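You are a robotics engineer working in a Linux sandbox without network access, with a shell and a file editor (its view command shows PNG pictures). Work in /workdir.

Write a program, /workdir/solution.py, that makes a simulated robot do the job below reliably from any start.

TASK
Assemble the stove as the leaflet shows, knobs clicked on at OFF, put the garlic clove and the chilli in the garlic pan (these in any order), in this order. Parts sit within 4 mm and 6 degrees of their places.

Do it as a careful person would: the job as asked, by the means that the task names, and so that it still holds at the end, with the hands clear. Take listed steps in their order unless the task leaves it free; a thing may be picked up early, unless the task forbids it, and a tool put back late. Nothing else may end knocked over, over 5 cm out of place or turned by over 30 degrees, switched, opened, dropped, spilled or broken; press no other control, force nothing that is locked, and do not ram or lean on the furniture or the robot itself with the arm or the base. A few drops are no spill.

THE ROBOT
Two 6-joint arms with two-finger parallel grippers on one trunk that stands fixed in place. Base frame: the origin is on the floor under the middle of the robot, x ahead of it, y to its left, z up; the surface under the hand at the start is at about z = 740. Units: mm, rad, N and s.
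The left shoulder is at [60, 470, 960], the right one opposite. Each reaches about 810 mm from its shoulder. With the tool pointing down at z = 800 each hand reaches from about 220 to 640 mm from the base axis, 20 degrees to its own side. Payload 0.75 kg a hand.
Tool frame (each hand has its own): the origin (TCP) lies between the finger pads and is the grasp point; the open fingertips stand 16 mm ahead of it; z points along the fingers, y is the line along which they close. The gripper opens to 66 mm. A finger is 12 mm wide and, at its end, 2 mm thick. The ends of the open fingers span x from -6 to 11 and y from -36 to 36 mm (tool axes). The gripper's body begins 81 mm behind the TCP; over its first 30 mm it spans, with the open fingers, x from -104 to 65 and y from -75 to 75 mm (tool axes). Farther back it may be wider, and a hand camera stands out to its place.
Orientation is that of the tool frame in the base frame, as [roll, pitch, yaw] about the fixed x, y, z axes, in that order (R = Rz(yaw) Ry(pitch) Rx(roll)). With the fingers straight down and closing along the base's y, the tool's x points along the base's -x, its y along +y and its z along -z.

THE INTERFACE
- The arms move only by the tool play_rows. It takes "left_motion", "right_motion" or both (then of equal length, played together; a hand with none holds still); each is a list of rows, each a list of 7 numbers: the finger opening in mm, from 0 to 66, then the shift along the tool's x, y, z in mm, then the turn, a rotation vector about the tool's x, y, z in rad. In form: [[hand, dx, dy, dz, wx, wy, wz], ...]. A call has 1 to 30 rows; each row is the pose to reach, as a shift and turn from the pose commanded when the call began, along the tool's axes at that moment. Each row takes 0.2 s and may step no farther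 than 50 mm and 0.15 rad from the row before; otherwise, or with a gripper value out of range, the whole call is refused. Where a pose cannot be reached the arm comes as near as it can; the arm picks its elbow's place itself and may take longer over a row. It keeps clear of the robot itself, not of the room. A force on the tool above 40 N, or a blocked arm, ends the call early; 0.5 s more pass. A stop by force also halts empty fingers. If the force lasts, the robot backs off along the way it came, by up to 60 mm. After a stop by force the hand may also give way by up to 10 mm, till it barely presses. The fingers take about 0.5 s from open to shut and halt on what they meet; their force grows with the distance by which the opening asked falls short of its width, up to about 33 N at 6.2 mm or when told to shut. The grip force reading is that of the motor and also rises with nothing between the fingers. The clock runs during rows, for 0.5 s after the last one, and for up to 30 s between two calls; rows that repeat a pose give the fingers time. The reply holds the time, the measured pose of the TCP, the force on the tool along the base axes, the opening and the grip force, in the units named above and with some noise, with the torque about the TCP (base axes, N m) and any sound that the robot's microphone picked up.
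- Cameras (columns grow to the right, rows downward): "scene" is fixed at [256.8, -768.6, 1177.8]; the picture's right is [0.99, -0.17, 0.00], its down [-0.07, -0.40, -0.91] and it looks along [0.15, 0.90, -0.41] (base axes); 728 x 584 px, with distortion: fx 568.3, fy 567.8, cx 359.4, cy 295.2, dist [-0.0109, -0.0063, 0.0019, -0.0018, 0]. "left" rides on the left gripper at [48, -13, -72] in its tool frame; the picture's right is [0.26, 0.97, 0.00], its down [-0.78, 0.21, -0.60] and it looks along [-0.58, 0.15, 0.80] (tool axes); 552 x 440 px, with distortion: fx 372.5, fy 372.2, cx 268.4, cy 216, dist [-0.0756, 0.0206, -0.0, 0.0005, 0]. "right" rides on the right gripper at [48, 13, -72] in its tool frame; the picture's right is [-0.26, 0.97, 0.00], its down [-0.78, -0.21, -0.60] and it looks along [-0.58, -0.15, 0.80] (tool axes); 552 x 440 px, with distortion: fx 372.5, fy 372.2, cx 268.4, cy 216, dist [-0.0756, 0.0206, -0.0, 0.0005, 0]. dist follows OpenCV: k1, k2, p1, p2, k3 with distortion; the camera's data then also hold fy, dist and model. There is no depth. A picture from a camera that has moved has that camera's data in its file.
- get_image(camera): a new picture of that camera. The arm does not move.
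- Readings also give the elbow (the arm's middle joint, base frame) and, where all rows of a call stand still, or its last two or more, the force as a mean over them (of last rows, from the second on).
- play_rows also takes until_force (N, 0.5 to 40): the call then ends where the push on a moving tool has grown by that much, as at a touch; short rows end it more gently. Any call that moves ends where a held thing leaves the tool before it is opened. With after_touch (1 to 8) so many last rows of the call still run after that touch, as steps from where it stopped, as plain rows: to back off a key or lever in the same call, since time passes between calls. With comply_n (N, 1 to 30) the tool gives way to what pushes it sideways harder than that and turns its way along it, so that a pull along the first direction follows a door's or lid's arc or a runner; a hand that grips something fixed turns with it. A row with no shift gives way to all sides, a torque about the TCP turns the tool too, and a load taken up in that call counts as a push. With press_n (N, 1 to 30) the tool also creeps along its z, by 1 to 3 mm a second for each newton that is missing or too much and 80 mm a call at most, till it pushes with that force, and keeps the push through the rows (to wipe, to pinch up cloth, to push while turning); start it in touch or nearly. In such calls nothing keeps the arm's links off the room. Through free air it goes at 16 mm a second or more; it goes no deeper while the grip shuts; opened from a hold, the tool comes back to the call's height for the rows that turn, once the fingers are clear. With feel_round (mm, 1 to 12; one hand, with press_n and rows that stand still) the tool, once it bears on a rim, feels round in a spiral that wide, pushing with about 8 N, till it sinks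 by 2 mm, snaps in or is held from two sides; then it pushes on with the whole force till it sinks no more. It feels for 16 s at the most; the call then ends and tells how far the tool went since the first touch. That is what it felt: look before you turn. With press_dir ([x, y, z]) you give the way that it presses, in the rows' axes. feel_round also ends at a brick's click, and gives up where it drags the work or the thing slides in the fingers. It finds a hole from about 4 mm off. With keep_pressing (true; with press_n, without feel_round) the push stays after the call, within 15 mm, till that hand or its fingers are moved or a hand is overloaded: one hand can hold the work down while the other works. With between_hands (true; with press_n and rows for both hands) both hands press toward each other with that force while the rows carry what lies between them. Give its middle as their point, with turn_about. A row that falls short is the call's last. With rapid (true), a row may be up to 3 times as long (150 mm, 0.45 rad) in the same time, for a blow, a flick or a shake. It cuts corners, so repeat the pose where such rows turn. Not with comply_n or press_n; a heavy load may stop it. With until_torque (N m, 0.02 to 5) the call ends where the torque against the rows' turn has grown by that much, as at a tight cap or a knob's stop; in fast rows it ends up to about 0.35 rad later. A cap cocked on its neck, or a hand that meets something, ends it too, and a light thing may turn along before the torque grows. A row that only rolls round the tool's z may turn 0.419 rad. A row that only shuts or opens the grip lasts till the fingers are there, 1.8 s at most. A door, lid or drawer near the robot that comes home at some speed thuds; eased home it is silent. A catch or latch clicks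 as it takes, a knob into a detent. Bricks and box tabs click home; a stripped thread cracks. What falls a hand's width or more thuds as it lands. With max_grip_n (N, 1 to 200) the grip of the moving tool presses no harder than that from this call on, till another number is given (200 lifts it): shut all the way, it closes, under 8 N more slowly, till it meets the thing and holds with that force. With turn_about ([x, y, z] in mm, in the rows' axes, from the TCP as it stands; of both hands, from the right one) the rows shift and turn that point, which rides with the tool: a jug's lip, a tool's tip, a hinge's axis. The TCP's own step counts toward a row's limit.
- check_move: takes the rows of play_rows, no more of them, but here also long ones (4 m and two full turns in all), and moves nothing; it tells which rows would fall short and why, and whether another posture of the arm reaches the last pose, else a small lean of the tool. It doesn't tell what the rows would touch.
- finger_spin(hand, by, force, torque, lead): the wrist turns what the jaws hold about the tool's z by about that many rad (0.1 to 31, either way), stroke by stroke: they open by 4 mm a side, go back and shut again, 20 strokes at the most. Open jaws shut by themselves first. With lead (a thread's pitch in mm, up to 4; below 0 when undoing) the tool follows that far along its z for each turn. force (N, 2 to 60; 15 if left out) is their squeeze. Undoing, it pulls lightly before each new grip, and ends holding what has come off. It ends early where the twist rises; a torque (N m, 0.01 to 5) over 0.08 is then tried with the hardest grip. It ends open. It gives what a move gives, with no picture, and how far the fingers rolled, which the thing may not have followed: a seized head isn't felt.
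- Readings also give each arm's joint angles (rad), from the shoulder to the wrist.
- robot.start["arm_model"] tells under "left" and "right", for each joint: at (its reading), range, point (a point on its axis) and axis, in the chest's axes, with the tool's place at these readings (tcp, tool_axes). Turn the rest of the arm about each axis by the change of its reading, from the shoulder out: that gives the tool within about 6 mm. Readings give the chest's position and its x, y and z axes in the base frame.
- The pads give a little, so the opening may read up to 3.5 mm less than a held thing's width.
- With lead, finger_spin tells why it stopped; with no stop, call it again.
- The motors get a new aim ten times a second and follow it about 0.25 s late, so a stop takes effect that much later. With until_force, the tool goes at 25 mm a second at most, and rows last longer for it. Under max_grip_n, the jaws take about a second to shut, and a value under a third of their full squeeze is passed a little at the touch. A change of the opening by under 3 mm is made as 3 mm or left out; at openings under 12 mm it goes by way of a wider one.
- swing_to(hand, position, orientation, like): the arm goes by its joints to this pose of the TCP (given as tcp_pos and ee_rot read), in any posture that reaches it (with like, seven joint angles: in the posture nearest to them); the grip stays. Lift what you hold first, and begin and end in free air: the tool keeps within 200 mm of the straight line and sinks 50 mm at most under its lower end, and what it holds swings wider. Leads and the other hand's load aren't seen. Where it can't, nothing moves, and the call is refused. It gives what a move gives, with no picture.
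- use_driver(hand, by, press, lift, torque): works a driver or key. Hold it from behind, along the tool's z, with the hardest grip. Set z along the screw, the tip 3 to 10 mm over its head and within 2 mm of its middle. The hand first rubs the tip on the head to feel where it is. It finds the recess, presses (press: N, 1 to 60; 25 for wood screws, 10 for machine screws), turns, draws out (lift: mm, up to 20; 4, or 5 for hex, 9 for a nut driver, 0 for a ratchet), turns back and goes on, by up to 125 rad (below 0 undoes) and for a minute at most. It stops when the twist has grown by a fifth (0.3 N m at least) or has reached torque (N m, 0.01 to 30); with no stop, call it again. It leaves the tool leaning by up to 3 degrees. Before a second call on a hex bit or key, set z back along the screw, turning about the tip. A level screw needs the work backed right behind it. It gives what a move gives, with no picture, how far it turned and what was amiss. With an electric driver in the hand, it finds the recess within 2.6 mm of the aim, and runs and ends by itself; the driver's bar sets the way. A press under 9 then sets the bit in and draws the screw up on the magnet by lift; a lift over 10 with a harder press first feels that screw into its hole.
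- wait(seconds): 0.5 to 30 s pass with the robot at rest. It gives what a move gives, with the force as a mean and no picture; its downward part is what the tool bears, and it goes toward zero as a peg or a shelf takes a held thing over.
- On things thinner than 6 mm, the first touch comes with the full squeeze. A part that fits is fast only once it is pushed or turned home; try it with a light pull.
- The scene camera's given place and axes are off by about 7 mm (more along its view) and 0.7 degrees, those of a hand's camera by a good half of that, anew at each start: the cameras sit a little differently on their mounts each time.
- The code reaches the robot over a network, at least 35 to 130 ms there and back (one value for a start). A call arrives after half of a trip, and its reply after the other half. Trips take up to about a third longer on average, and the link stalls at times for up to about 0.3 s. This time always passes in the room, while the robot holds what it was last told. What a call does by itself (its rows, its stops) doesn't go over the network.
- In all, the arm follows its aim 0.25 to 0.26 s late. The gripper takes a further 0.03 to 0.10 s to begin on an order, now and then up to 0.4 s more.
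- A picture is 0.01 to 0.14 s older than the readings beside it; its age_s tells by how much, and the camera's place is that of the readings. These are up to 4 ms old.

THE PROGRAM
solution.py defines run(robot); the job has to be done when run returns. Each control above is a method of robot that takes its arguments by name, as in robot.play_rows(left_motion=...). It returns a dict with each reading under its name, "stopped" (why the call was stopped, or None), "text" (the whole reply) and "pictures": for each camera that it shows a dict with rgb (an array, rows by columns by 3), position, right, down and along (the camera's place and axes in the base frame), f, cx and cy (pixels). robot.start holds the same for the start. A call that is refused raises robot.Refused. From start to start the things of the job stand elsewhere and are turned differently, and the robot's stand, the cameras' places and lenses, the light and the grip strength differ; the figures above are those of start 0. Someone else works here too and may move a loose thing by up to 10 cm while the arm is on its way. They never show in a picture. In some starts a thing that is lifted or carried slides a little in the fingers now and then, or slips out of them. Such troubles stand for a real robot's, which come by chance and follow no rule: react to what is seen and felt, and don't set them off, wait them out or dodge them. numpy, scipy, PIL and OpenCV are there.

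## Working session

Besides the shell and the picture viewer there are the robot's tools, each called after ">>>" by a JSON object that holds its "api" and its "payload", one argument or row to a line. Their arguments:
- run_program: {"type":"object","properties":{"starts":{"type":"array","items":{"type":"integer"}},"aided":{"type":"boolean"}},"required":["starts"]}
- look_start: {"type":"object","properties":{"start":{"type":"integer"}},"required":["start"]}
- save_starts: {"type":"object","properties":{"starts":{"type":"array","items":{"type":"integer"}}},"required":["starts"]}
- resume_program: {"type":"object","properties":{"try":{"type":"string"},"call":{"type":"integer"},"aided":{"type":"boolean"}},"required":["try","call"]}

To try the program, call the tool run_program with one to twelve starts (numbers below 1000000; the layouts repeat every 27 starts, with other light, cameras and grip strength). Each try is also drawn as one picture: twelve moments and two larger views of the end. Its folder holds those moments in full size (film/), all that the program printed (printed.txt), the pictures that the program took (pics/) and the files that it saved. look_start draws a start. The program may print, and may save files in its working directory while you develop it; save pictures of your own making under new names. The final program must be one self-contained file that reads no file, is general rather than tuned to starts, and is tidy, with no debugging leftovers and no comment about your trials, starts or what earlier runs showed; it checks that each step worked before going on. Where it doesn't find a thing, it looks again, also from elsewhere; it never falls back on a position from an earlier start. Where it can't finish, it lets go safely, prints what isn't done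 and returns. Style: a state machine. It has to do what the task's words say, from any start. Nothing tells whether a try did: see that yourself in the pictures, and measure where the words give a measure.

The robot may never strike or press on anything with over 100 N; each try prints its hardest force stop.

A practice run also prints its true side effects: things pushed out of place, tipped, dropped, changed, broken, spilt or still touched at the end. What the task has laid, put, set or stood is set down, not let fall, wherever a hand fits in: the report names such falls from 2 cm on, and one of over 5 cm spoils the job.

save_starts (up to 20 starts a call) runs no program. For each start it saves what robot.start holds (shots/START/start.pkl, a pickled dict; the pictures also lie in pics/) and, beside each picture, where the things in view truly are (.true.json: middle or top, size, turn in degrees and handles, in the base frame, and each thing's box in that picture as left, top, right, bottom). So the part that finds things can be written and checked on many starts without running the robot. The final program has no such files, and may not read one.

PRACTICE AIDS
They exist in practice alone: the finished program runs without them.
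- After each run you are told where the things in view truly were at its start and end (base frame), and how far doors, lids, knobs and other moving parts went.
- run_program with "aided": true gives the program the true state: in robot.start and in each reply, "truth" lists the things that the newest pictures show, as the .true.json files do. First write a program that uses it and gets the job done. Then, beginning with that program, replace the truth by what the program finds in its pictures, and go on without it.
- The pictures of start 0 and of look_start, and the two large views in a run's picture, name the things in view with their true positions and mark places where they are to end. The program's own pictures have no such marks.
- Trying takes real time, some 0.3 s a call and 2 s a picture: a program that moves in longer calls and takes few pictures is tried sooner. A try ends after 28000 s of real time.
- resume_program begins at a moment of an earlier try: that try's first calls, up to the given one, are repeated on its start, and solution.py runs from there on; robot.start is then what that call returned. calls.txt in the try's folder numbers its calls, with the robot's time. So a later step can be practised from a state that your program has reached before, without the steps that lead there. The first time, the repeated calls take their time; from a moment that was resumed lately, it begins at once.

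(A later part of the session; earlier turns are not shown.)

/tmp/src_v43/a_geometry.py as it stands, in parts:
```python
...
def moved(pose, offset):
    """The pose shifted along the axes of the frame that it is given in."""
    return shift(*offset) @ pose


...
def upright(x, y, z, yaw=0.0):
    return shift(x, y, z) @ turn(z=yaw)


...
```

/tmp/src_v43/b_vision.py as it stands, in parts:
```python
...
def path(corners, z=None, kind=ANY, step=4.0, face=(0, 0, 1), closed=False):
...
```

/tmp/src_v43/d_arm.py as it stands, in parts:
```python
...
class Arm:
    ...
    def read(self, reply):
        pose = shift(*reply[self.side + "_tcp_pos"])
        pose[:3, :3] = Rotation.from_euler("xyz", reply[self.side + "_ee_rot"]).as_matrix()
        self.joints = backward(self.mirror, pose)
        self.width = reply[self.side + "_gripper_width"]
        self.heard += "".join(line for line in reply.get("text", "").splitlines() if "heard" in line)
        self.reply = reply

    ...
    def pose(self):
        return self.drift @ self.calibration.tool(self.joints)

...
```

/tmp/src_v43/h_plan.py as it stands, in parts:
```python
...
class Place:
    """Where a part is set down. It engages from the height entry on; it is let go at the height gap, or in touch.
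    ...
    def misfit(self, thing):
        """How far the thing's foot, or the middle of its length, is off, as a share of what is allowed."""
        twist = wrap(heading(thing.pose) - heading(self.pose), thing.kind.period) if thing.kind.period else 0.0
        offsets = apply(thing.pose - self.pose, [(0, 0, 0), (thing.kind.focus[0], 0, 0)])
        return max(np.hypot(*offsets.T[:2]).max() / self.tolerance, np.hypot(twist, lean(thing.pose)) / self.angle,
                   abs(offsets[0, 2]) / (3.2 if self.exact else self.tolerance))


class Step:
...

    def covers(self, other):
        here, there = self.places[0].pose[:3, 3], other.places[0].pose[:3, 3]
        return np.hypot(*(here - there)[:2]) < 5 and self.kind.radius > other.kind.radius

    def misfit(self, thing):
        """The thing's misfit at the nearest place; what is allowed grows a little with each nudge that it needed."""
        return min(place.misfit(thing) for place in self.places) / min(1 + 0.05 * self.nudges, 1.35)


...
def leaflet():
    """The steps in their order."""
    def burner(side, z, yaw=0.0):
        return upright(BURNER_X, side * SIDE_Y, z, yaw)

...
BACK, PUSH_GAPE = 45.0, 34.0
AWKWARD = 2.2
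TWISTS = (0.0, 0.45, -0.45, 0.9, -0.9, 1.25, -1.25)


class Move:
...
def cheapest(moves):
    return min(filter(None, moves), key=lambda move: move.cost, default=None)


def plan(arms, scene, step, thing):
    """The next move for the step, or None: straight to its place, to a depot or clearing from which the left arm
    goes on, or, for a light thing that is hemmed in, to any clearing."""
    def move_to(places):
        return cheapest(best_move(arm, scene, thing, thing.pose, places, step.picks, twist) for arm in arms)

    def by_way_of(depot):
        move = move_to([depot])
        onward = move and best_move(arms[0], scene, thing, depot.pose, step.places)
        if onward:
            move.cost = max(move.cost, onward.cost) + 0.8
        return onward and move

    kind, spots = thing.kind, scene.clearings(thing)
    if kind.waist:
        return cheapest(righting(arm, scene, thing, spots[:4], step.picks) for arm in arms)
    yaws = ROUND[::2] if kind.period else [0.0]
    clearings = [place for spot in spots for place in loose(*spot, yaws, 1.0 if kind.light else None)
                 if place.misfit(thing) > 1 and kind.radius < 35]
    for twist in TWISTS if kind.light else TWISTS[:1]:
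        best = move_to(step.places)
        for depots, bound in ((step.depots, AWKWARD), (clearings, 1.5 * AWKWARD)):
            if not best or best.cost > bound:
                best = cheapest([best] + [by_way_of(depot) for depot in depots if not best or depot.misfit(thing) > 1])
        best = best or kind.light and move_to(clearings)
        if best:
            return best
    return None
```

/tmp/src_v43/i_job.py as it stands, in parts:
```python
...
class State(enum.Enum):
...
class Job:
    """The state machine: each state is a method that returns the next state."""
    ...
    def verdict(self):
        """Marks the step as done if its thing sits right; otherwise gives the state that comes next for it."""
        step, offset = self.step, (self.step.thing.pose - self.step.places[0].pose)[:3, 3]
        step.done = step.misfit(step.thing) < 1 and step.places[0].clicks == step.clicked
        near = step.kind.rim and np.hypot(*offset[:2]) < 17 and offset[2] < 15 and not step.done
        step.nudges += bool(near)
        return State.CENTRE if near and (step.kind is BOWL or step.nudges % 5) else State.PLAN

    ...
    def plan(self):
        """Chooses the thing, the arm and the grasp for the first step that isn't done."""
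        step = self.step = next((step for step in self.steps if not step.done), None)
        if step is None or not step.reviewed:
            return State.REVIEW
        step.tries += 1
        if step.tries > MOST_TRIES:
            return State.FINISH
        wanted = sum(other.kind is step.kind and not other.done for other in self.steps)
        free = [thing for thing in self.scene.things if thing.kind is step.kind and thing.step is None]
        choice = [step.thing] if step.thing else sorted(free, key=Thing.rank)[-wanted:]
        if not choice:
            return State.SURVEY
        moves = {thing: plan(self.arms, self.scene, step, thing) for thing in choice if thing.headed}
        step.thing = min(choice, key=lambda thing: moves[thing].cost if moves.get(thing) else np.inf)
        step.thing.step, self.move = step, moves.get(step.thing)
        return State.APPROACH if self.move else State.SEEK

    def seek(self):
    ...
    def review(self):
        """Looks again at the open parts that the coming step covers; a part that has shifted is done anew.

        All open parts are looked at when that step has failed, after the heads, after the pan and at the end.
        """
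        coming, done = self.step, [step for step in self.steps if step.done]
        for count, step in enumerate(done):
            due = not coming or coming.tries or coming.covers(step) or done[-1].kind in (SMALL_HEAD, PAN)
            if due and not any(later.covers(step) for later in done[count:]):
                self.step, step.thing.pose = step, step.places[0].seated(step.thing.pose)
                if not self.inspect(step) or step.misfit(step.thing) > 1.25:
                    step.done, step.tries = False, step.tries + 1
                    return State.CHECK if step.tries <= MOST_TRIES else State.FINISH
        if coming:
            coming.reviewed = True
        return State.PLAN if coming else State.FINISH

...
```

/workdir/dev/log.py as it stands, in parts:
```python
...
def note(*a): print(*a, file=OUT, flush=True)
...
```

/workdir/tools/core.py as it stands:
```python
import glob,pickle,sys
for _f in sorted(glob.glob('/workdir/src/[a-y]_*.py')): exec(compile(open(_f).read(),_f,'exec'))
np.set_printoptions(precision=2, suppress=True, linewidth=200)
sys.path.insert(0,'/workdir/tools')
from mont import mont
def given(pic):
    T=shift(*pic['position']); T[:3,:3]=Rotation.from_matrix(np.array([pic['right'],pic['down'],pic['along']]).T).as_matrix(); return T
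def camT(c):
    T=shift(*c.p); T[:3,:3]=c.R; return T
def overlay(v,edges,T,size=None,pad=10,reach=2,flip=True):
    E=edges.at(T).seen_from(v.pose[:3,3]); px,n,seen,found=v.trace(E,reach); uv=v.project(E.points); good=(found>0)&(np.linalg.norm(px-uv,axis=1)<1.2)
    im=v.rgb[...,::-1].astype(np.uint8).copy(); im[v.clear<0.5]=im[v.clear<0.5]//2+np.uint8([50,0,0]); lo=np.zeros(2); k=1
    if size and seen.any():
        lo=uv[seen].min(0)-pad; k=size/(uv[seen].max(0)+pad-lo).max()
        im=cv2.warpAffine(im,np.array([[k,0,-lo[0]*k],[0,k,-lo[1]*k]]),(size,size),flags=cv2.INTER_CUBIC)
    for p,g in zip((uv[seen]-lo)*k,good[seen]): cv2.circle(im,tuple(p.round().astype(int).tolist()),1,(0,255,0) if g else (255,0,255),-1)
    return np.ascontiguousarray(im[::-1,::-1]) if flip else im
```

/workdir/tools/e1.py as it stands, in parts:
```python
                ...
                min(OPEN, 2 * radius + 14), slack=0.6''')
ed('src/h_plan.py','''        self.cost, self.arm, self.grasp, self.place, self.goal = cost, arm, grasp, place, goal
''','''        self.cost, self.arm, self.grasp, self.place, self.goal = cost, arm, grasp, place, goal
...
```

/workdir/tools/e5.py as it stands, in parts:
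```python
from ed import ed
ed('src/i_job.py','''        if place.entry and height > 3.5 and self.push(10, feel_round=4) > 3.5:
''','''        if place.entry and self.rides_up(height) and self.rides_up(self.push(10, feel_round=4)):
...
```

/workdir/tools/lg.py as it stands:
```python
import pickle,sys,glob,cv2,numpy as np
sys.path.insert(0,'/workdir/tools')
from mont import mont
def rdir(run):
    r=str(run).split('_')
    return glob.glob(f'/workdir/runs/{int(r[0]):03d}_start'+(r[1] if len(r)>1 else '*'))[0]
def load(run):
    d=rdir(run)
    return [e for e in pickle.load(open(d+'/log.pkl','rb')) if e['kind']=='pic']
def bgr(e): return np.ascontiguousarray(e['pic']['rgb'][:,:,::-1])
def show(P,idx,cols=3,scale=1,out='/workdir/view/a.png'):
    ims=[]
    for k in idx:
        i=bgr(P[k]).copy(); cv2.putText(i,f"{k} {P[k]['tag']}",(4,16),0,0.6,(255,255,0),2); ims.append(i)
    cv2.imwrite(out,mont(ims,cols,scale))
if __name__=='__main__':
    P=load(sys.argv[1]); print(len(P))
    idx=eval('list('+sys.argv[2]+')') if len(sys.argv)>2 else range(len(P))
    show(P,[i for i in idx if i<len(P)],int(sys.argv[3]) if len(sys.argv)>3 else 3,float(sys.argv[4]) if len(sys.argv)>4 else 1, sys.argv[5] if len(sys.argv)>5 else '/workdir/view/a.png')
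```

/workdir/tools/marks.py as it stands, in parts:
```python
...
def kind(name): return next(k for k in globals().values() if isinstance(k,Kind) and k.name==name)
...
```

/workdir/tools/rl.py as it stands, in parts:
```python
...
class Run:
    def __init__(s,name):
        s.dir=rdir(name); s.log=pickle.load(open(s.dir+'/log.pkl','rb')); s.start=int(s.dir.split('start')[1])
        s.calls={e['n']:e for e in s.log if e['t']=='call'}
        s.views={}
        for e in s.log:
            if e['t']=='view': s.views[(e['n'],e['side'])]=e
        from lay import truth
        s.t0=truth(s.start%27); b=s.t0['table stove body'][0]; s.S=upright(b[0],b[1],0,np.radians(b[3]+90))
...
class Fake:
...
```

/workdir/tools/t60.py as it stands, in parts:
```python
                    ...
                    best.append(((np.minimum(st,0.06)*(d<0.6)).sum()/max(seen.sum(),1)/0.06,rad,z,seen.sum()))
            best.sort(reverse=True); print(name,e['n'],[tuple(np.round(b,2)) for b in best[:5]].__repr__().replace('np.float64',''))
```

>>> {"api": "resume_program", "payload": {
  "try": "058_start13679",
  "call": 609,
  "aided": true
}}

```text
start 13679: the program ran to its end; ended at 1210 s after 2 calls; force stops 0; side effects: ts pan is still touched; picture: runs/059_start13679/film.png
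truly, at the start (base frame, mm): table stove body middle [442.0, 302.0, 780.0], turned -89.0 degrees; drip bowl middle [633.0, -95.0, 757.0], turned -93.0 degrees; large burner head middle [339.0, -35.0, 766.0], turned -93.0 degrees; large burner cap middle [432.0, -202.0, 749.0], turned -93.0 degrees; pan support middle [606.0, 685.0, 761.0], turned -92.0 degrees; drip bowl middle [461.0, -86.0, 757.0], turned -93.0 degrees; small burner head middle [667.0, -217.0, 766.0], turned -93.0 degrees; small burner cap middle [334.0, -115.0, 749.0], turned -93.0 degrees; pan support middle [399.0, 693.0, 761.0], turned -92.0 degrees; stirring spoon middle [574.0, -275.0, 757.0], turned -93.0 degrees; garlic pan middle [705.0, 242.0, 770.0], turned -91.0 degrees; stove knob middle [331.0, -190.0, 756.0], turned -68.0 degrees; stove knob middle [327.0, -255.0, 756.0], turned -133.0 degrees; garlic clove middle [503.0, -208.0, 753.0], turned -23.0 degrees; pan top [705.0, 306.0, 744.0], turned -91.0 degrees; chilli middle [588.0, -211.0, 752.0], turned 2.0 degrees
truly, at the end (base frame, mm): table stove body middle [442.0, 302.0, 780.0], turned -89.0 degrees; drip bowl middle [482.0, 175.0, 805.0], turned -67.0 degrees; large burner head middle [475.0, 433.0, 807.0], turned -36.0 degrees; large burner cap middle [476.0, 434.0, 827.0], turned 177.0 degrees; pan support middle [480.0, 172.0, 827.0], turned -179.0 degrees; drip bowl middle [475.0, 431.0, 805.0], turned -50.0 degrees; small burner head middle [480.0, 173.0, 807.0], turned -34.0 degrees; pan support middle [476.0, 433.0, 827.0], turned -89.0 degrees; stirring spoon middle [442.0, 303.0, 816.0], turned -88.0 degrees; garlic pan middle [451.0, 106.0, 872.0], turned -119.0 degrees; stove knob middle [336.0, 430.0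, 823.0], turned -89.0 degrees; stove knob middle [341.0, 171.0, 823.0], turned -89.0 degrees; garlic clove middle [503.0, -208.0, 753.0], turned -23.0 degrees; pan top [484.0, 165.0, 859.0], turned -119.0 degrees; chilli middle [588.0, -211.0, 752.0], turned 2.0 degrees; dishcloth middle [414.0, -503.0, 753.0], its own corners [[555.0, -469.0, 741.0], [495.0, -614.0, 741.0], [299.0, -498.0, 741.0], [350.0, -342.0, 741.0]], 41% lying open
{'left_tcp_pos': [503.8, 240.7, 911.1], 'left_ee_rot': [-2.618, 0.162, 2.906], 'left_contact_force': [-0.1, 0.7, -3.7], 'left_ft_torque': [0.34, -0.08, -0.03], 'left_gripper_width': 4.0, 'left_grasp_force': 33.1, 'left_joint angles': [0.278, 0.449, 0.0, 1.543, 0.606, 1.052, -0.284], 'left_elbow': [237.0, 420.0, 1204.1], "left joints allow a turn about the tool's z of": [2.793, -3.316]}
[('table stove body', [442.0, 302.0, 780.0], -89.0, 0), ('pan support', [480.0, 172.0, 827.0], -179.0, 0), ('pan support', [476.0, 433.0, 827.0], -89.0, 0), ('garlic pan', [451.0, 106.0, 872.0], -119.0, 11), ('pan', [483.0, 165.0, 859.0], -119.0, None)]
[('table stove body', [442.0, 302.0, 780.0], -89.0, 0), ('pan support', [480.0, 172.0, 827.0], -179.0, 0), ('pan support', [476.0, 433.0, 827.0], -89.0, 0), ('garlic pan', [451.0, 106.0, 872.0], -119.0, 11), ('pan', [484.0, 165.0, 859.0], -119.0, None)]
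```

>>> {"api": "resume_program", "payload": {
  "try": "058_start13679",
  "call": 611,
  "aided": true
}}

```text
start 13679: the program ran to its end; ended at 1214 s after 2 calls; force stops 0; side effects: ts pan is still touched; picture: runs/060_start13679/film.png
truly, at the start (base frame, mm): table stove body middle [442.0, 302.0, 780.0], turned -89.0 degrees; drip bowl middle [633.0, -95.0, 757.0], turned -93.0 degrees; large burner head middle [339.0, -35.0, 766.0], turned -93.0 degrees; large burner cap middle [432.0, -202.0, 749.0], turned -93.0 degrees; pan support middle [606.0, 685.0, 761.0], turned -92.0 degrees; drip bowl middle [461.0, -86.0, 757.0], turned -93.0 degrees; small burner head middle [667.0, -217.0, 766.0], turned -93.0 degrees; small burner cap middle [334.0, -115.0, 749.0], turned -93.0 degrees; pan support middle [399.0, 693.0, 761.0], turned -92.0 degrees; stirring spoon middle [574.0, -275.0, 757.0], turned -93.0 degrees; garlic pan middle [705.0, 242.0, 770.0], turned -91.0 degrees; stove knob middle [331.0, -190.0, 756.0], turned -68.0 degrees; stove knob middle [327.0, -255.0, 756.0], turned -133.0 degrees; garlic clove middle [503.0, -208.0, 753.0], turned -23.0 degrees; pan top [705.0, 306.0, 744.0], turned -91.0 degrees; chilli middle [588.0, -211.0, 752.0], turned 2.0 degrees
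truly, at the end (base frame, mm): table stove body middle [443.0, 301.0, 780.0], turned -89.0 degrees; drip bowl middle [478.0, 174.0, 805.0], turned -70.0 degrees; large burner head middle [476.0, 431.0, 807.0], turned -36.0 degrees; large burner cap middle [476.0, 430.0, 827.0], turned 177.0 degrees; pan support middle [478.0, 178.0, 831.0], turned -177.0 degrees; drip bowl middle [477.0, 430.0, 805.0], turned -50.0 degrees; small burner head middle [480.0, 171.0, 807.0], turned -36.0 degrees; small burner cap middle [479.0, 171.0, 827.0], turned -61.0 degrees; pan support middle [477.0, 432.0, 827.0], turned -89.0 degrees; stirring spoon middle [443.0, 301.0, 816.0], turned -88.0 degrees; garlic pan middle [450.0, 112.0, 875.0], turned -122.0 degrees; stove knob middle [337.0, 429.0, 823.0], turned -89.0 degrees; stove knob middle [341.0, 169.0, 823.0], turned -89.0 degrees; garlic clove middle [503.0, -208.0, 753.0], turned -23.0 degrees; pan top [484.0, 168.0, 852.0], turned -122.0 degrees; chilli middle [588.0, -211.0, 752.0], turned 2.0 degrees
{'left_tcp_pos': [510.4, 245.8, 887.8], 'left_ee_rot': [-2.604, 0.182, 2.924], 'left_contact_force': [1.2, 1.4, 6.9], 'left_ft_torque': [-0.38, 0.16, -0.03], 'left_gripper_width': 3.4, 'left_grasp_force': 33.1, 'left_joint angles': [0.26, 0.485, 0.0, 1.574, 0.651, 0.986, -0.351], 'left_elbow': [246.0, 420.0, 1197.1], "left joints allow a turn about the tool's z of": [2.618, -3.316]}
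[('table stove body', [443.0, 301.0, 780.0], -89.0, 0), ('pan support', [478.0, 178.0, 831.0], -177.0, 3), ('pan support', [477.0, 432.0, 827.0], -89.0, 0), ('garlic pan', [450.0, 112.0, 875.0], -122.0, 3), ('pan', [484.0, 168.0, 852.0], -122.0, None)]
[('table stove body', [443.0, 301.0, 780.0], -89.0, 0), ('pan support', [478.0, 178.0, 831.0], -177.0, 3), ('pan support', [477.0, 432.0, 827.0], -89.0, 0), ('garlic pan', [450.0, 112.0, 875.0], -122.0, 3), ('pan', [484.0, 168.0, 852.0], -122.0, None)]
```

```bash
cd /workdir && cat dev/trace.py | tail -32 | cut -c1-240; cat dev/upto.py; ls runs | grep -E "^0(4[5-9]|5[0-5])" | tr '\n' ' '; cat > /tmp/under.py <<'E'
import sys,time,os
sys.path.insert(0,'/workdir/tools')
from rl import *
job=Job(Fake(0))
for d in sorted(glob.glob('/workdir/runs/05[25]_start*')):
    nm=d.split('/')[-1].lstrip('0').replace('start','')
    if not os.path.exists(d+'/log.pkl'): continue
    r=Run(nm)
    nears=[e for e in r.log if e['t']=='near' and e['kind']==PAN.name and np.linalg.norm(e['out'][:3,3]-[35,-130,844])<12 and e['frame'] is e['pose']]
    print(nm,'pan dz',[round(e['out'][2,3]-844,1) for e in nears])
E
python3 /tmp/under.py | sed 's/np.float64//g'
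```

```text
    return r
Arm.follow = follow
def main(robot):
    job = Job(robot); tweak(job); job.run()
def tweak(job): pass
def run(robot): dev(main, robot)
wrapm("relocate", lambda s, n, r: note("#%d RELOCATE" % n, r, P(inverse(s.arms[0].calibration.origin))))
wrapm("look", lambda s, n, r, *a: None)
GOALS = {"drip bowl": [(35, 130, 805), (35, -130, 805)], "large burner head": [(35, 130, 807)], "small burner head": [(35, -130, 807)], "large burner cap": [(35, 130, 827)], "small burner cap": [(35, -130, 827)],
         "pan support": [(35, 130, 827, 0, 90), (35, -130, 827, 0, 90)], "stove knob": [(-104, 130, 823, 0, 360), (-104, -130, 823, 0, 360)], "stirring spoon": [(0, 0, 816, 0, 360)], "pan": [(35, -130, 848, -35, 360)],
         "garlic clove": [(35, -130, 856)], "chilli": [(35, -130, 856)]}
def judge():
    ROBOT.get_image(camera="scene"); last = {}
    for e in LOG:
        if e["t"] == "call":
            now = {}
            for t in e["o"].get("truth") or []: now.setdefault(t["name"], []).append(t)
            for name, ts in now.items():
                c = lambda t: np.array(t.get("centre", t.get("top")))
                old = sorted(last.get(name, []), key=lambda o: -min(np.linalg.norm(c(o) - c(t)) for t in ts))
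                last[name] = (ts + old)[:max(len(ts), len(GOALS.get(name, [0])))]
    if not last: return
    b = last["table stove body"][0]; S = upright(*b["centre"][:2], 0, np.radians(b["yaw"] + 90)); bad = []; worst = 0
    for name, goals in GOALS.items():
        for g in goals:
            d, t = min(((apply(inverse(S), t.get("centre", t.get("top"))) - g[:3], t) for t in last.get(name, [])), key=lambda a: np.linalg.norm(a[0]), default=(np.ones(3) * 999, {}))
            yaw = wrap(t.get("yaw", 0) - b["yaw"] - g[3], g[4]) if len(g) > 3 else 0
            food = name in ("garlic clove", "chilli"); off = np.linalg.norm(d) if not food else max(np.hypot(*d[:2]) / 14, abs(d[2]) / 2); worst = max(worst, off * (not food))
            if off > 4 or not food and np.hypot(yaw, t.get("tilt") or 0) > 6: bad.append("%s %s yaw %.0f tilt %s" % (name, d.round(), yaw, t.get("tilt")))
    note("JUDGE", "BAD " + "; ".join(bad) if bad else "OK", "worst %.1f" % worst, "stove", apply(inverse(STOVE_T[0]), b["centre"])[:2], "t=%.0f" % ROBOT.clock)
def main(robot):
    job = Job(robot); tweak(job); job.run(); judge()
def _missing(self):
    kinds = [step.kind for step in self.steps]
    known = [thing.kind.name for thing in self.scene.things if thing.headed]
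    return [kind for kind in dict.fromkeys(kinds) if known.count(kind.name) < kinds.count(kind)]
def tweak(job): job.steps = job.steps[:8]
045_start960 047_start960 048_start960 049_start0 049_start3 049_start960 050_start0 050_start3 050_start5 050_start960 051_start0 051_start3 051_start5 051_start960 052_start101 052_start108 052_start129 052_start131 052_start139 052_start141 052_start172 052_start177 052_start212 052_start225 052_start38 052_start6 053_start6 054_start6 055_start0 055_start13 055_start17 055_start2 055_start20 055_start24 055_start5 055_start9 52_101 pan dz [(0.5), (0.0), (0.6), (-0.2), (0.4), (0.0), (0.6), (1.1), (0.6)]
52_108 pan dz [(0.2), (0.3), (0.2), (0.8), (0.3), (0.6), (0.4), (0.3)]
52_129 pan dz [(0.4), (-0.0), (0.4), (0.2), (0.2), (0.1), (0.6), (0.2), (0.5), (0.2)]
52_131 pan dz [(0.3), (0.4), (0.2), (0.5), (0.0), (0.1), (0.1), (0.4), (0.4), (0.3), (0.3)]
52_139 pan dz [(0.6), (-0.1), (0.3), (0.1), (0.4), (-0.1), (0.5), (0.5), (-0.3), (0.5), (0.4), (0.2), (0.5), (-0.1)]
52_141 pan dz [(0.1), (0.4), (0.4)]
52_172 pan dz [(-0.1), (0.4), (0.1), (0.3), (0.1), (0.4), (0.0), (0.4)]
52_177 pan dz [(-5.3), (-0.0), (0.2), (-0.5), (0.3), (-0.1), (0.2), (-0.5)]
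52_212 pan dz [(-0.0), (-0.0), (0.2), (0.0)]
52_225 pan dz [(0.4), (0.1), (0.1), (0.0), (0.2), (0.3), (0.4)]
52_38 pan dz [(0.4), (0.3), (0.7), (0.4), (0.4), (0.3), (0.7), (0.4), (0.4), (0.2), (0.5), (0.4)]
52_6 pan dz []
55_0 pan dz [(0.7), (0.7), (0.8), (0.9), (0.4), (0.5), (0.4)]
55_13 pan dz [(0.4), (0.3), (0.3), (0.3)]
55_17 pan dz [(0.2), (0.6), (0.8), (0.7), (0.5), (0.5)]
55_2 pan dz [(0.1), (0.3)]
55_20 pan dz [(0.5), (0.7), (1.0), (0.7), (0.5), (-0.6), (0.5), (0.2), (0.5), (0.2)]
55_24 pan dz [(-0.1), (0.0), (0.0), (-0.1)]
55_5 pan dz [(-0.1), (0.2), (0.7), (0.7), (0.7), (0.6)]
55_9 pan dz [(0.4), (0.4), (0.3), (0.3), (0.3), (0.6)]
```

```bash
cd /workdir && python3 - <<'E'
import re
p='src/h_plan.py'; s=open(p).read()
old='''    def covers(self, other):
        here, there = self.places[0].pose[:3, 3], other.places[0].pose[:3, 3]
        return np.hypot(*(here - there)[:2]) < 5 and self.kind.radius > other.kind.radius
'''
new='''    def covers(self, other, pose):
        """Whether this step's thing hides the other step's when it lies at that pose."""
        return np.hypot(*(pose - other.places[0].pose)[:2, 3]) < 20 and self.kind.radius > other.kind.radius

    def propped(self, thing):
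        """Whether the thing is the pan and stands too high at its place, as on a support that has left its seat."""
        offset = (thing.pose - self.places[0].pose)[:3, 3]
        return self.kind is PAN and np.hypot(*offset[:2]) < 17 and 1.7 + 0.15 * self.tries < offset[2] < 15
'''
assert old in s; s=s.replace(old,new)
old='''AWKWARD = 2.2
'''
new='''AWKWARD = 2.2
PARKING = [Place(upright(BURNER_X, LARGE * SIDE_Y, GRATE_Z, yaw), 30, 0.5, tolerance=14.0, angle=np.inf)
           for yaw in ROUND if np.sin(yaw) > -0.6]
'''
assert old in s; s=s.replace(old,new)
old='''    goes on, or, for a light thing that is hemmed in, to any clearing."""
'''
new='''    goes on, or, for a light thing that is hemmed in, to any clearing. A propped pan is parked on the other burner."""
'''
assert old in s; s=s.replace(old,new)
old='''    yaws = ROUND[::2] if kind.period else [0.0]
'''
new='''    if step.propped(thing):
        return cheapest(map(by_way_of, PARKING))
    yaws = ROUND[::2] if kind.period else [0.0]
'''
assert old in s; s=s.replace(old,new)
open(p,'w').write(s)

p='src/i_job.py'; s=open(p).read()
old='''        step.done = step.misfit(step.thing) < 1 and step.places[0].clicks == step.clicked
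        near = step.kind.rim'''
new='''        if step.propped(step.thing):
            return State.PLAN
        step.done = step.misfit(step.thing) < 1 and step.places[0].clicks == step.clicked
        near = step.kind.rim'''
assert old in s; s=s.replace(old,new)
old='''        step.thing.step, self.move = step, moves.get(step.thing)
'''
new='''        step.thing.step, self.move = step, moves.get(step.thing)
        step.reviewed = not step.propped(step.thing)
'''
assert old in s; s=s.replace(old,new)
old='''        for count, step in enumerate(done):
            due = not coming or coming.tries or coming.covers(step) or done[-1].kind in (SMALL_HEAD, PAN)
            if due and not any(later.covers(step) for later in done[count:]):
'''
new='''        for step in done:
            due = (not coming or coming.tries or coming.covers(step, coming.places[0].pose)
                   or done[-1].kind in (SMALL_HEAD, PAN))
            later = [other for other in self.steps[self.steps.index(step):] if other.thing]
            if due and not any(other.covers(step, other.thing.pose) for other in later):
'''
assert old in s; s=s.replace(old,new)
open(p,'w').write(s)
E
grep -n "covers" src/*.py dev/*.py | cut -c1-200; cat dev/offset.py; cat dev/part.py
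```

```text
src/h_plan.py:40:    def covers(self, other, pose):
src/i_job.py:506:        """Looks again at the open parts that the coming step covers; a part that has shifted is done anew.
src/i_job.py:512:            due = (not coming or coming.tries or coming.covers(step, coming.places[0].pose)
src/i_job.py:515:            if due and not any(other.covers(step, other.thing.pose) for other in later):
RNG = np.random.default_rng(int(time.time() * 1000)); OFF = set()
_set_down = Job.set_down
def set_down(self):
    if self.step.kind.rim and self.move.place.exact and self.step not in OFF:
        OFF.add(self.step); a = RNG.uniform(0, 6.28); d = RNG.uniform(12, 17)
        self.move.goal = moved(self.move.goal, (d * np.cos(a), d * np.sin(a), 0)) @ turn(z=RNG.uniform(-0.15, 0.15)); note("OFFSET", P(self.move.goal))
    return _set_down(self)
Job.set_down = set_down
MOST_TRIES = 6
def _missing(self):
    kinds = [step.kind for step in leaflet()]
    known = [thing.kind for thing in self.scene.things if thing.headed]
    return [kind for kind in dict.fromkeys(kinds) if known.count(kind) < kinds.count(kind)]
Job.missing = _missing
def tweak(job): job.steps = [job.steps[k] for k in STEPS]
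STEPS = [0, 1]
```

```bash
cd /workdir && python3 - <<'E'
p='src/h_plan.py'; s=open(p).read()
old=s[s.index('    def covers(self, other, pose):'):s.index('    def propped(')]
new='''    def covers(self, other, now=False):
        """Whether this step's thing hides the other step's, once it is in its place or as it lies now."""
        pose = self.thing.pose if now and not self.done else self.places[0].pose
        return np.hypot(*(pose - other.places[0].pose)[:2, 3]) < 17 and self.kind.radius > other.kind.radius

'''
s=s.replace(old,new); open(p,'w').write(s)
p='src/i_job.py'; s=open(p).read()
old=s[s.index('            due = (not coming or'):s.index('                self.step, step.thing.pose = step, step.places[0].seated')]
new='''            due = not coming or coming.tries or coming.covers(step) or done[-1].kind in (SMALL_HEAD, PAN)
            if due and not any(later.thing and later.covers(step, now=True)
                               for later in self.steps[self.steps.index(step):]):
'''
s=s.replace(old,new); open(p,'w').write(s)
E
cat > dev/propped.py <<'E'
RNG = np.random.default_rng(int(time.time() * 1000))
def _missing(self):
    kinds = [step.kind for step in leaflet()]
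    known = [thing.kind for thing in self.scene.things if thing.headed]
    return [kind for kind in dict.fromkeys(kinds) if known.count(kind) < kinds.count(kind)]
Job.missing = _missing
TRUE = {}
def tweak(job):
    s = job.steps[7]; TRUE[s] = s.places; a = RNG.integers(8) * np.pi / 4; d = RNG.uniform(6.5, 9)
    s.places = [Place(moved(s.places[0].pose, (d * np.cos(a), d * np.sin(a), 3)), 0, tolerance=9.0, angle=0.2)]; note("SHIFTED SEAT", round(np.degrees(a)), round(d, 1))
    job.steps[11].reviewed = True; job.steps = job.steps[6:]
_grasp = Job.grasp
def grasp(self):
    if self.step.kind is PAN:
        for s in TRUE: s.places = TRUE[s]
    return _grasp(self)
Job.grasp = grasp
E
diff -r /tmp/src_v43 src; ./build.sh trace propped
```

```text
diff -r /tmp/src_v43/h_plan.py src/h_plan.py
40,42c40,48
<     def covers(self, other):
<         here, there = self.places[0].pose[:3, 3], other.places[0].pose[:3, 3]
<         return np.hypot(*(here - there)[:2]) < 5 and self.kind.radius > other.kind.radius
---
>     def covers(self, other, now=False):
>         """Whether this step's thing hides the other step's, once it is in its place or as it lies now."""
>         pose = self.thing.pose if now and not self.done else self.places[0].pose
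>         return np.hypot(*(pose - other.places[0].pose)[:2, 3]) < 17 and self.kind.radius > other.kind.radius
> 
>     def propped(self, thing):
>         """Whether the thing is the pan and stands too high at its place, as on a support that has left its seat."""
>         offset = (thing.pose - self.places[0].pose)[:3, 3]
>         return self.kind is PAN and np.hypot(*offset[:2]) < 17 and 1.7 + 0.15 * self.tries < offset[2] < 15
85a92,93
> PARKING = [Place(upright(BURNER_X, LARGE * SIDE_Y, GRATE_Z, yaw), 30, 0.5, tolerance=14.0, angle=np.inf)
>            for yaw in ROUND if np.sin(yaw) > -0.6]
227c235
<     goes on, or, for a light thing that is hemmed in, to any clearing."""
---
>     goes on, or, for a light thing that is hemmed in, to any clearing. A propped pan is parked on the other burner."""
240a249,250
>     if step.propped(thing):
>         return cheapest(map(by_way_of, PARKING))
diff -r /tmp/src_v43/i_job.py src/i_job.py
156a157,158
>         if step.propped(step.thing):
>             return State.PLAN
339a342
>         step.reviewed = not step.propped(step.thing)
508c511
<         for count, step in enumerate(done):
---
>         for step in done:
510c513,514
<             if due and not any(later.covers(step) for later in done[count:]):
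---
>             if due and not any(later.thing and later.covers(step, now=True)
>                                for later in self.steps[self.steps.index(step):]):
2188 solution.py
```

>>> {"api": "run_program", "payload": {
  "starts": [13679,1,4,8,12,16,20,23],
  "aided": true
}}

```text
start 13679: the program ran to its end; ended at 1132 s after 476 calls; force stops 0; side effects: none; picture: runs/061_start13679/film.png
truly, at the start (base frame, mm): table stove body middle [442.0, 302.0, 780.0], turned -89.0 degrees; drip bowl middle [633.0, -95.0, 757.0], turned -93.0 degrees; large burner head middle [339.0, -35.0, 766.0], turned -93.0 degrees; large burner cap middle [432.0, -202.0, 749.0], turned -93.0 degrees; pan support middle [606.0, 685.0, 761.0], turned -92.0 degrees; drip bowl middle [461.0, -86.0, 757.0], turned -93.0 degrees; small burner head middle [667.0, -217.0, 766.0], turned -93.0 degrees; small burner cap middle [334.0, -115.0, 749.0], turned -93.0 degrees; pan support middle [399.0, 693.0, 761.0], turned -92.0 degrees; stirring spoon middle [574.0, -275.0, 757.0], turned -93.0 degrees; garlic pan middle [705.0, 242.0, 770.0], turned -91.0 degrees; stove knob middle [331.0, -190.0, 756.0], turned -68.0 degrees; stove knob middle [327.0, -255.0, 756.0], turned -133.0 degrees; garlic clove middle [503.0, -208.0, 753.0], turned -23.0 degrees; pan top [705.0, 306.0, 744.0], turned -91.0 degrees; chilli middle [588.0, -211.0, 752.0], turned 2.0 degrees
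truly, at the end (base frame, mm): table stove body middle [442.0, 302.0, 780.0], turned -89.0 degrees; drip bowl middle [633.0, -95.0, 757.0], turned -93.0 degrees; large burner head middle [339.0, -35.0, 766.0], turned -93.0 degrees; large burner cap middle [432.0, -202.0, 749.0], turned -93.0 degrees; pan support middle [479.0, 172.0, 827.0], turned -179.0 degrees; drip bowl middle [461.0, -86.0, 757.0], turned -93.0 degrees; small burner head middle [667.0, -217.0, 766.0], turned -93.0 degrees; small burner cap middle [334.0, -115.0, 749.0], turned -93.0 degrees; pan support middle [475.0, 434.0, 827.0], turned -89.0 degrees; stirring spoon middle [443.0, 303.0, 816.0], turned -89.0 degrees; garlic pan middle [445.0, 119.0, 874.0], turned -123.0 degrees; stove knob middle [341.0, 171.0, 823.0], turned -89.0 degrees; stove knob middle [336.0, 430.0, 823.0], turned -89.0 degrees; garlic clove middle [458.0, 191.0, 856.0], turned 54.0 degrees; pan top [480.0, 172.0, 848.0], turned -123.0 degrees; chilli middle [497.0, 168.0, 856.0], turned 77.0 degrees
All done.

start 1: the program ran to its end; ended at 566 s after 281 calls; force stops 0; side effects: none; picture: runs/061_start1/film.png
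truly, at the start (base frame, mm): table stove body middle [411.0, 182.0, 780.0], turned -94.0 degrees; drip bowl middle [630.0, -175.0, 757.0], turned -90.0 degrees; large burner head middle [333.0, -130.0, 766.0], turned -90.0 degrees; large burner cap middle [435.0, -292.0, 749.0], turned -90.0 degrees; pan support middle [610.0, 584.0, 761.0], turned -90.0 degrees; drip bowl middle [458.0, -175.0, 757.0], turned -90.0 degrees; small burner head middle [670.0, -295.0, 766.0], turned -90.0 degrees; small burner cap middle [333.0, -210.0, 749.0], turned -90.0 degrees; pan support middle [402.0, 583.0, 761.0], turned -90.0 degrees; stirring spoon middle [581.0, -358.0, 757.0], turned -90.0 degrees; garlic pan middle [706.0, 193.0, 770.0], turned -90.0 degrees; stove knob middle [333.0, -285.0, 756.0], turned -65.0 degrees; stove knob middle [333.0, -350.0, 756.0], turned -130.0 degrees; garlic clove middle [506.0, -295.0, 753.0], turned -20.0 degrees; pan top [705.0, 257.0, 744.0], turned -90.0 degrees; chilli middle [591.0, -294.0, 752.0], turned 5.0 degrees
truly, at the end (base frame, mm): table stove body middle [411.0, 182.0, 780.0], turned -94.0 degrees; drip bowl middle [630.0, -175.0, 757.0], turned -90.0 degrees; large burner head middle [333.0, -130.0, 766.0], turned -90.0 degrees; large burner cap middle [435.0, -292.0, 749.0], turned -90.0 degrees; pan support middle [443.0, 55.0, 832.0], turned 176.0 degrees; drip bowl middle [458.0, -175.0, 757.0], turned -90.0 degrees; small burner head middle [670.0, -295.0, 766.0], turned -90.0 degrees; small burner cap middle [333.0, -210.0, 749.0], turned -90.0 degrees; pan support middle [454.0, 310.0, 827.0], turned -94.0 degrees; stirring spoon middle [411.0, 183.0, 816.0], turned -94.0 degrees; garlic pan middle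 [400.0, -6.0, 876.0], turned -129.0 degrees; stove knob middle [299.0, 59.0, 823.0], turned -94.0 degrees; stove knob middle [315.0, 319.0, 823.0], turned -93.0 degrees; garlic clove middle [506.0, -295.0, 753.0], turned -20.0 degrees; pan top [441.0, 44.0, 853.0], turned -129.0 degrees; chilli middle [591.0, -294.0, 752.0], turned 5.0 degrees
Fault in PLAN: NameError("cannot access free variable 'twist' where it is not associated with a value in enclosing scope")
Not done: pan on the small burner; garlic clove in the pan; chilli in the pan

start 4: the program ran to its end; ended at 602 s after 303 calls; force stops 0; side effects: none; picture: runs/061_start4/film.png
truly, at the start (base frame, mm): table stove body middle [463.0, 279.0, 780.0], turned -91.0 degrees; drip bowl middle [630.0, -75.0, 757.0], turned -90.0 degrees; large burner head middle [333.0, -30.0, 766.0], turned -90.0 degrees; large burner cap middle [435.0, -192.0, 749.0], turned -90.0 degrees; pan support middle [601.0, 665.0, 761.0], turned -94.0 degrees; drip bowl middle [458.0, -75.0, 757.0], turned -90.0 degrees; small burner head middle [670.0, -195.0, 766.0], turned -90.0 degrees; small burner cap middle [333.0, -110.0, 749.0], turned -90.0 degrees; pan support middle [394.0, 679.0, 761.0], turned -94.0 degrees; stirring spoon middle [581.0, -258.0, 757.0], turned -90.0 degrees; garlic pan middle [710.0, 226.0, 770.0], turned -90.0 degrees; stove knob middle [333.0, -185.0, 756.0], turned -65.0 degrees; stove knob middle [333.0, -250.0, 756.0], turned -130.0 degrees; garlic clove middle [506.0, -195.0, 753.0], turned -20.0 degrees; pan top [710.0, 290.0, 744.0], turned -90.0 degrees; chilli middle [591.0, -193.0, 752.0], turned 5.0 degrees
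truly, at the end (base frame, mm): table stove body middle [464.0, 279.0, 780.0], turned -91.0 degrees; drip bowl middle [630.0, -75.0, 757.0], turned -90.0 degrees; large burner head middle [333.0, -30.0, 766.0], turned -90.0 degrees; large burner cap middle [435.0, -192.0, 749.0], turned -90.0 degrees; pan support middle [497.0, 152.0, 830.0], turned -180.0 degrees; drip bowl middle [458.0, -75.0, 757.0], turned -90.0 degrees; small burner head middle [670.0, -195.0, 766.0], turned -90.0 degrees; small burner cap middle [333.0, -110.0, 749.0], turned -90.0 degrees; pan support middle [500.0, 408.0, 827.0], turned -91.0 degrees; garlic pan middle [461.0, 97.0, 875.0], turned -127.0 degrees; garlic clove middle [506.0, -195.0, 753.0], turned -20.0 degrees; chilli middle [591.0, -193.0, 752.0], turned 5.0 degrees; dishcloth middle [414.0, -503.0, 753.0], its own corners [[555.0, -469.0, 741.0], [495.0, -614.0, 741.0], [299.0, -498.0, 741.0], [350.0, -342.0, 741.0]], 41% lying open; grate tray middle [497.0, 672.0, 746.0], turned -94.0 degrees; burner parts tray middle [505.0, -140.0, 746.0], turned -90.0 degrees; basket middle [720.0, -505.0, 760.0], turned -90.0 degrees
Fault in PLAN: NameError("cannot access free variable 'twist' where it is not associated with a value in enclosing scope")
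Not done: pan on the small burner; garlic clove in the pan; chilli in the pan

start 8: the program ran to its end; ended at 593 s after 318 calls; force stops 0; side effects: none; picture: runs/061_start8/film.png
truly, at the start (base frame, mm): table stove body middle [415.0, 281.0, 780.0], turned -88.0 degrees; drip bowl middle [631.0, -79.0, 757.0], turned -91.0 degrees; large burner head middle [335.0, -28.0, 766.0], turned -91.0 degrees; large burner cap middle [434.0, -192.0, 749.0], turned -91.0 degrees; pan support middle [608.0, 659.0, 761.0], turned -91.0 degrees; drip bowl middle [459.0, -75.0, 757.0], turned -91.0 degrees; small burner head middle [669.0, -199.0, 766.0], turned -91.0 degrees; small burner cap middle [333.0, -108.0, 749.0], turned -91.0 degrees; pan support middle [400.0, 662.0, 761.0], turned -91.0 degrees; stirring spoon middle [578.0, -261.0, 757.0], turned -91.0 degrees; garlic pan middle [706.0, 204.0, 770.0], turned -89.0 degrees; stove knob middle [332.0, -183.0, 756.0], turned -66.0 degrees; stove knob middle [331.0, -248.0, 756.0], turned -131.0 degrees; garlic clove middle [504.0, -196.0, 753.0], turned -21.0 degrees; pan top [705.0, 268.0, 744.0], turned -89.0 degrees; chilli middle [589.0, -196.0, 752.0], turned 4.0 degrees
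truly, at the end (base frame, mm): table stove body middle [415.0, 281.0, 780.0], turned -88.0 degrees; drip bowl middle [631.0, -79.0, 757.0], turned -91.0 degrees; large burner head middle [335.0, -28.0, 766.0], turned -91.0 degrees; large burner cap middle [434.0, -192.0, 749.0], turned -91.0 degrees; pan support middle [450.0, 147.0, 832.0], turned -178.0 degrees; drip bowl middle [459.0, -75.0, 757.0], turned -91.0 degrees; small burner cap middle [333.0, -108.0, 749.0], turned -91.0 degrees; pan support middle [448.0, 413.0, 827.0], turned -88.0 degrees; stirring spoon middle [415.0, 280.0, 816.0], turned -88.0 degrees; garlic pan middle [419.0, 98.0, 879.0], turned -125.0 degrees; stove knob middle [315.0, 148.0, 823.0], turned -88.0 degrees; garlic clove middle [504.0, -196.0, 753.0], turned -21.0 degrees; pan top [455.0, 151.0, 853.0], turned -125.0 degrees; dishcloth middle [414.0, -503.0, 753.0], its own corners [[555.0, -469.0, 741.0], [495.0, -614.0, 741.0], [299.0, -498.0, 741.0], [350.0, -342.0, 741.0]], 41% lying open; grate tray middle [504.0, 661.0, 746.0], turned -91.0 degrees; burner parts tray middle [505.0, -141.0, 746.0], turned -91.0 degrees
Fault in PLAN: NameError("cannot access free variable 'twist' where it is not associated with a value in enclosing scope")
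Not done: pan on the small burner; garlic clove in the pan; chilli in the pan

start 12: the program ran to its end; ended at 790 s after 400 calls; force stops 0; side effects: none; picture: runs/061_start12/film.png
truly, at the start (base frame, mm): table stove body middle [359.0, 227.0, 780.0], turned -91.0 degrees; drip bowl middle [580.0, -125.0, 757.0], turned -90.0 degrees; large burner head middle [283.0, -80.0, 766.0], turned -90.0 degrees; large burner cap middle [385.0, -242.0, 749.0], turned -90.0 degrees; pan support middle [563.0, 610.0, 761.0], turned -93.0 degrees; drip bowl middle [408.0, -125.0, 757.0], turned -90.0 degrees; small burner head middle [620.0, -245.0, 766.0], turned -90.0 degrees; small burner cap middle [283.0, -160.0, 749.0], turned -90.0 degrees; pan support middle [355.0, 619.0, 761.0], turned -93.0 degrees; stirring spoon middle [531.0, -308.0, 757.0], turned -90.0 degrees; garlic pan middle [659.0, 186.0, 770.0], turned -89.0 degrees; stove knob middle [283.0, -235.0, 756.0], turned -65.0 degrees; stove knob middle [283.0, -300.0, 756.0], turned -130.0 degrees; garlic clove middle [456.0, -245.0, 753.0], turned -20.0 degrees; pan top [657.0, 250.0, 744.0], turned -89.0 degrees; chilli middle [541.0, -244.0, 752.0], turned 5.0 degrees
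truly, at the end (base frame, mm): table stove body middle [359.0, 227.0, 780.0], turned -91.0 degrees; drip bowl middle [580.0, -125.0, 757.0], turned -90.0 degrees; large burner head middle [283.0, -80.0, 766.0], turned -90.0 degrees; large burner cap middle [385.0, -242.0, 749.0], turned -90.0 degrees; pan support middle [396.0, 356.0, 827.0], turned -91.0 degrees; drip bowl middle [408.0, -125.0, 757.0], turned -90.0 degrees; small burner head middle [620.0, -245.0, 766.0], turned -90.0 degrees; small burner cap middle [283.0, -160.0, 749.0], turned -90.0 degrees; pan support middle [387.0, 91.0, 832.0], turned 179.0 degrees; stirring spoon middle [360.0, 227.0, 816.0], turned -90.0 degrees; garlic pan middle [361.0, 38.0, 879.0], turned -123.0 degrees; stove knob middle [257.0, 358.0, 823.0], turned -91.0 degrees; stove knob middle [254.0, 98.0, 823.0], turned -91.0 degrees; garlic clove middle [456.0, -245.0, 753.0], turned -20.0 degrees; pan top [396.0, 91.0, 853.0], turned -123.0 degrees; chilli middle [541.0, -244.0, 752.0], turned 5.0 degrees
Fault in PLAN: NameError("cannot access free variable 'twist' where it is not associated with a value in enclosing scope")
Not done: pan on the small burner; garlic clove in the pan; chilli in the pan

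start 16: the program ran to its end; ended at 610 s after 302 calls; force stops 0; side effects: none; picture: runs/061_start16/film.png
truly, at the start (base frame, mm): table stove body middle [409.0, 231.0, 780.0], turned -89.0 degrees; drip bowl middle [580.0, -125.0, 757.0], turned -90.0 degrees; large burner head middle [283.0, -80.0, 766.0], turned -90.0 degrees; large burner cap middle [385.0, -242.0, 749.0], turned -90.0 degrees; pan support middle [548.0, 637.0, 761.0], turned -86.0 degrees; drip bowl middle [408.0, -125.0, 757.0], turned -90.0 degrees; small burner head middle [620.0, -245.0, 766.0], turned -90.0 degrees; small burner cap middle [283.0, -160.0, 749.0], turned -90.0 degrees; pan support middle [340.0, 622.0, 761.0], turned -86.0 degrees; stirring spoon middle [531.0, -308.0, 757.0], turned -90.0 degrees; garlic pan middle [663.0, 149.0, 770.0], turned -88.0 degrees; stove knob middle [283.0, -235.0, 756.0], turned -65.0 degrees; stove knob middle [283.0, -300.0, 756.0], turned -130.0 degrees; garlic clove middle [456.0, -245.0, 753.0], turned -20.0 degrees; pan top [660.0, 213.0, 744.0], turned -88.0 degrees; chilli middle [541.0, -243.0, 752.0], turned 5.0 degrees
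truly, at the end (base frame, mm): table stove body middle [409.0, 231.0, 780.0], turned -89.0 degrees; drip bowl middle [580.0, -125.0, 757.0], turned -90.0 degrees; large burner head middle [283.0, -80.0, 766.0], turned -90.0 degrees; large burner cap middle [385.0, -242.0, 749.0], turned -90.0 degrees; pan support middle [442.0, 361.0, 827.0], turned -89.0 degrees; drip bowl middle [408.0, -125.0, 757.0], turned -90.0 degrees; small burner head middle [620.0, -245.0, 766.0], turned -90.0 degrees; small burner cap middle [283.0, -160.0, 749.0], turned -90.0 degrees; pan support middle [439.0, 105.0, 832.0], turned -179.0 degrees; stirring spoon middle [406.0, 231.0, 816.0], turned -89.0 degrees; garlic pan middle [409.0, 43.0, 878.0], turned -125.0 degrees; stove knob middle [303.0, 360.0, 823.0], turned -89.0 degrees; stove knob middle [306.0, 100.0, 823.0], turned -89.0 degrees; garlic clove middle [456.0, -245.0, 753.0], turned -20.0 degrees; chilli middle [541.0, -243.0, 752.0], turned 5.0 degrees; dishcloth middle [364.0, -553.0, 753.0], its own corners [[505.0, -519.0, 741.0], [445.0, -665.0, 741.0], [249.0, -548.0, 741.0], [300.0, -392.0, 741.0]], 41% lying open
Fault in PLAN: NameError("cannot access free variable 'twist' where it is not associated with a value in enclosing scope")
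Not done: pan on the small burner; garlic clove in the pan; chilli in the pan

start 20: the program ran to its end; ended at 715 s after 342 calls; force stops 0; side effects: none; picture: runs/061_start20/film.png
truly, at the start (base frame, mm): table stove body middle [404.0, 174.0, 780.0], turned -91.0 degrees; drip bowl middle [577.0, -190.0, 757.0], turned -92.0 degrees; large burner head middle [281.0, -137.0, 766.0], turned -92.0 degrees; large burner cap middle [379.0, -302.0, 749.0], turned -92.0 degrees; pan support middle [559.0, 580.0, 761.0], turned -90.0 degrees; drip bowl middle [405.0, -186.0, 757.0], turned -92.0 degrees; small burner head middle [614.0, -311.0, 766.0], turned -92.0 degrees; small burner cap middle [279.0, -217.0, 749.0], turned -92.0 degrees; pan support middle [351.0, 580.0, 761.0], turned -90.0 degrees; stirring spoon middle [523.0, -372.0, 757.0], turned -92.0 degrees; garlic pan middle [663.0, 113.0, 770.0], turned -93.0 degrees; stove knob middle [277.0, -292.0, 756.0], turned -67.0 degrees; stove knob middle [275.0, -357.0, 756.0], turned -132.0 degrees; garlic clove middle [449.0, -307.0, 753.0], turned -22.0 degrees; pan top [666.0, 177.0, 744.0], turned -93.0 degrees; chilli middle [535.0, -308.0, 752.0], turned 3.0 degrees
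truly, at the end (base frame, mm): table stove body middle [404.0, 174.0, 780.0], turned -91.0 degrees; drip bowl middle [577.0, -190.0, 757.0], turned -92.0 degrees; large burner head middle [281.0, -137.0, 766.0], turned -92.0 degrees; large burner cap middle [379.0, -302.0, 749.0], turned -92.0 degrees; pan support middle [443.0, 304.0, 827.0], turned -91.0 degrees; drip bowl middle [405.0, -186.0, 757.0], turned -92.0 degrees; small burner head middle [614.0, -311.0, 766.0], turned -92.0 degrees; small burner cap middle [279.0, -217.0, 749.0], turned -92.0 degrees; pan support middle [435.0, 37.0, 830.0], turned 179.0 degrees; stirring spoon middle [405.0, 176.0, 816.0], turned -91.0 degrees; garlic pan middle [407.0, -13.0, 878.0], turned -123.0 degrees; stove knob middle [303.0, 307.0, 823.0], turned -91.0 degrees; stove knob middle [297.0, 47.0, 823.0], turned -91.0 degrees; garlic clove middle [449.0, -307.0, 753.0], turned -22.0 degrees; chilli middle [535.0, -308.0, 752.0], turned 3.0 degrees; dishcloth middle [364.0, -603.0, 753.0], its own corners [[505.0, -570.0, 741.0], [444.0, -715.0, 741.0], [248.0, -598.0, 741.0], [300.0, -442.0, 741.0]], 41% lying open
Fault in PLAN: NameError("cannot access free variable 'twist' where it is not associated with a value in enclosing scope")
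Not done: pan on the small burner; garlic clove in the pan; chilli in the pan

start 23: the program ran to its end; ended at 701 s after 294 calls; force stops 0; side effects: none; picture: runs/061_start23/film.png
truly, at the start (base frame, mm): table stove body middle [437.0, 345.0, 780.0], turned -86.0 degrees; drip bowl middle [631.0, -35.0, 757.0], turned -92.0 degrees; large burner head middle [335.0, 20.0, 766.0], turned -92.0 degrees; large burner cap middle [432.0, -146.0, 749.0], turned -92.0 degrees; pan support middle [609.0, 730.0, 761.0], turned -90.0 degrees; drip bowl middle [459.0, -29.0, 757.0], turned -92.0 degrees; small burner head middle [667.0, -156.0, 766.0], turned -92.0 degrees; small burner cap middle [333.0, -60.0, 749.0], turned -92.0 degrees; pan support middle [401.0, 730.0, 761.0], turned -90.0 degrees; stirring spoon middle [575.0, -216.0, 757.0], turned -92.0 degrees; garlic pan middle [707.0, 249.0, 770.0], turned 89.0 degrees; stove knob middle [330.0, -135.0, 756.0], turned -67.0 degrees; stove knob middle [328.0, -200.0, 756.0], turned -132.0 degrees; garlic clove middle [502.0, -151.0, 753.0], turned -22.0 degrees; pan top [706.0, 185.0, 744.0], turned 89.0 degrees; chilli middle [588.0, -152.0, 752.0], turned 3.0 degrees
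truly, at the end (base frame, mm): table stove body middle [437.0, 345.0, 780.0], turned -86.0 degrees; drip bowl middle [631.0, -35.0, 757.0], turned -92.0 degrees; large burner head middle [335.0, 20.0, 766.0], turned -92.0 degrees; large burner cap middle [432.0, -146.0, 749.0], turned -92.0 degrees; pan support middle [475.0, 212.0, 832.0], turned -176.0 degrees; drip bowl middle [459.0, -29.0, 757.0], turned -92.0 degrees; small burner head middle [667.0, -156.0, 766.0], turned -92.0 degrees; small burner cap middle [333.0, -60.0, 749.0], turned -92.0 degrees; pan support middle [461.0, 477.0, 827.0], turned -86.0 degrees; stirring spoon middle [433.0, 344.0, 816.0], turned -86.0 degrees; garlic pan middle [514.0, 275.0, 876.0], turned 66.0 degrees; stove knob middle [343.0, 207.0, 823.0], turned -86.0 degrees; garlic clove middle [502.0, -151.0, 753.0], turned -22.0 degrees; pan top [488.0, 215.0, 853.0], turned 66.0 degrees; chilli middle [588.0, -152.0, 752.0], turned 3.0 degrees; dishcloth middle [414.0, -453.0, 753.0], its own corners [[555.0, -420.0, 741.0], [494.0, -565.0, 741.0], [298.0, -448.0, 741.0], [350.0, -292.0, 741.0]], 41% lying open
Fault in PLAN: NameError("cannot access free variable 'twist' where it is not associated with a value in enclosing scope")
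Not done: pan on the small burner; garlic clove in the pan; chilli in the pan
```

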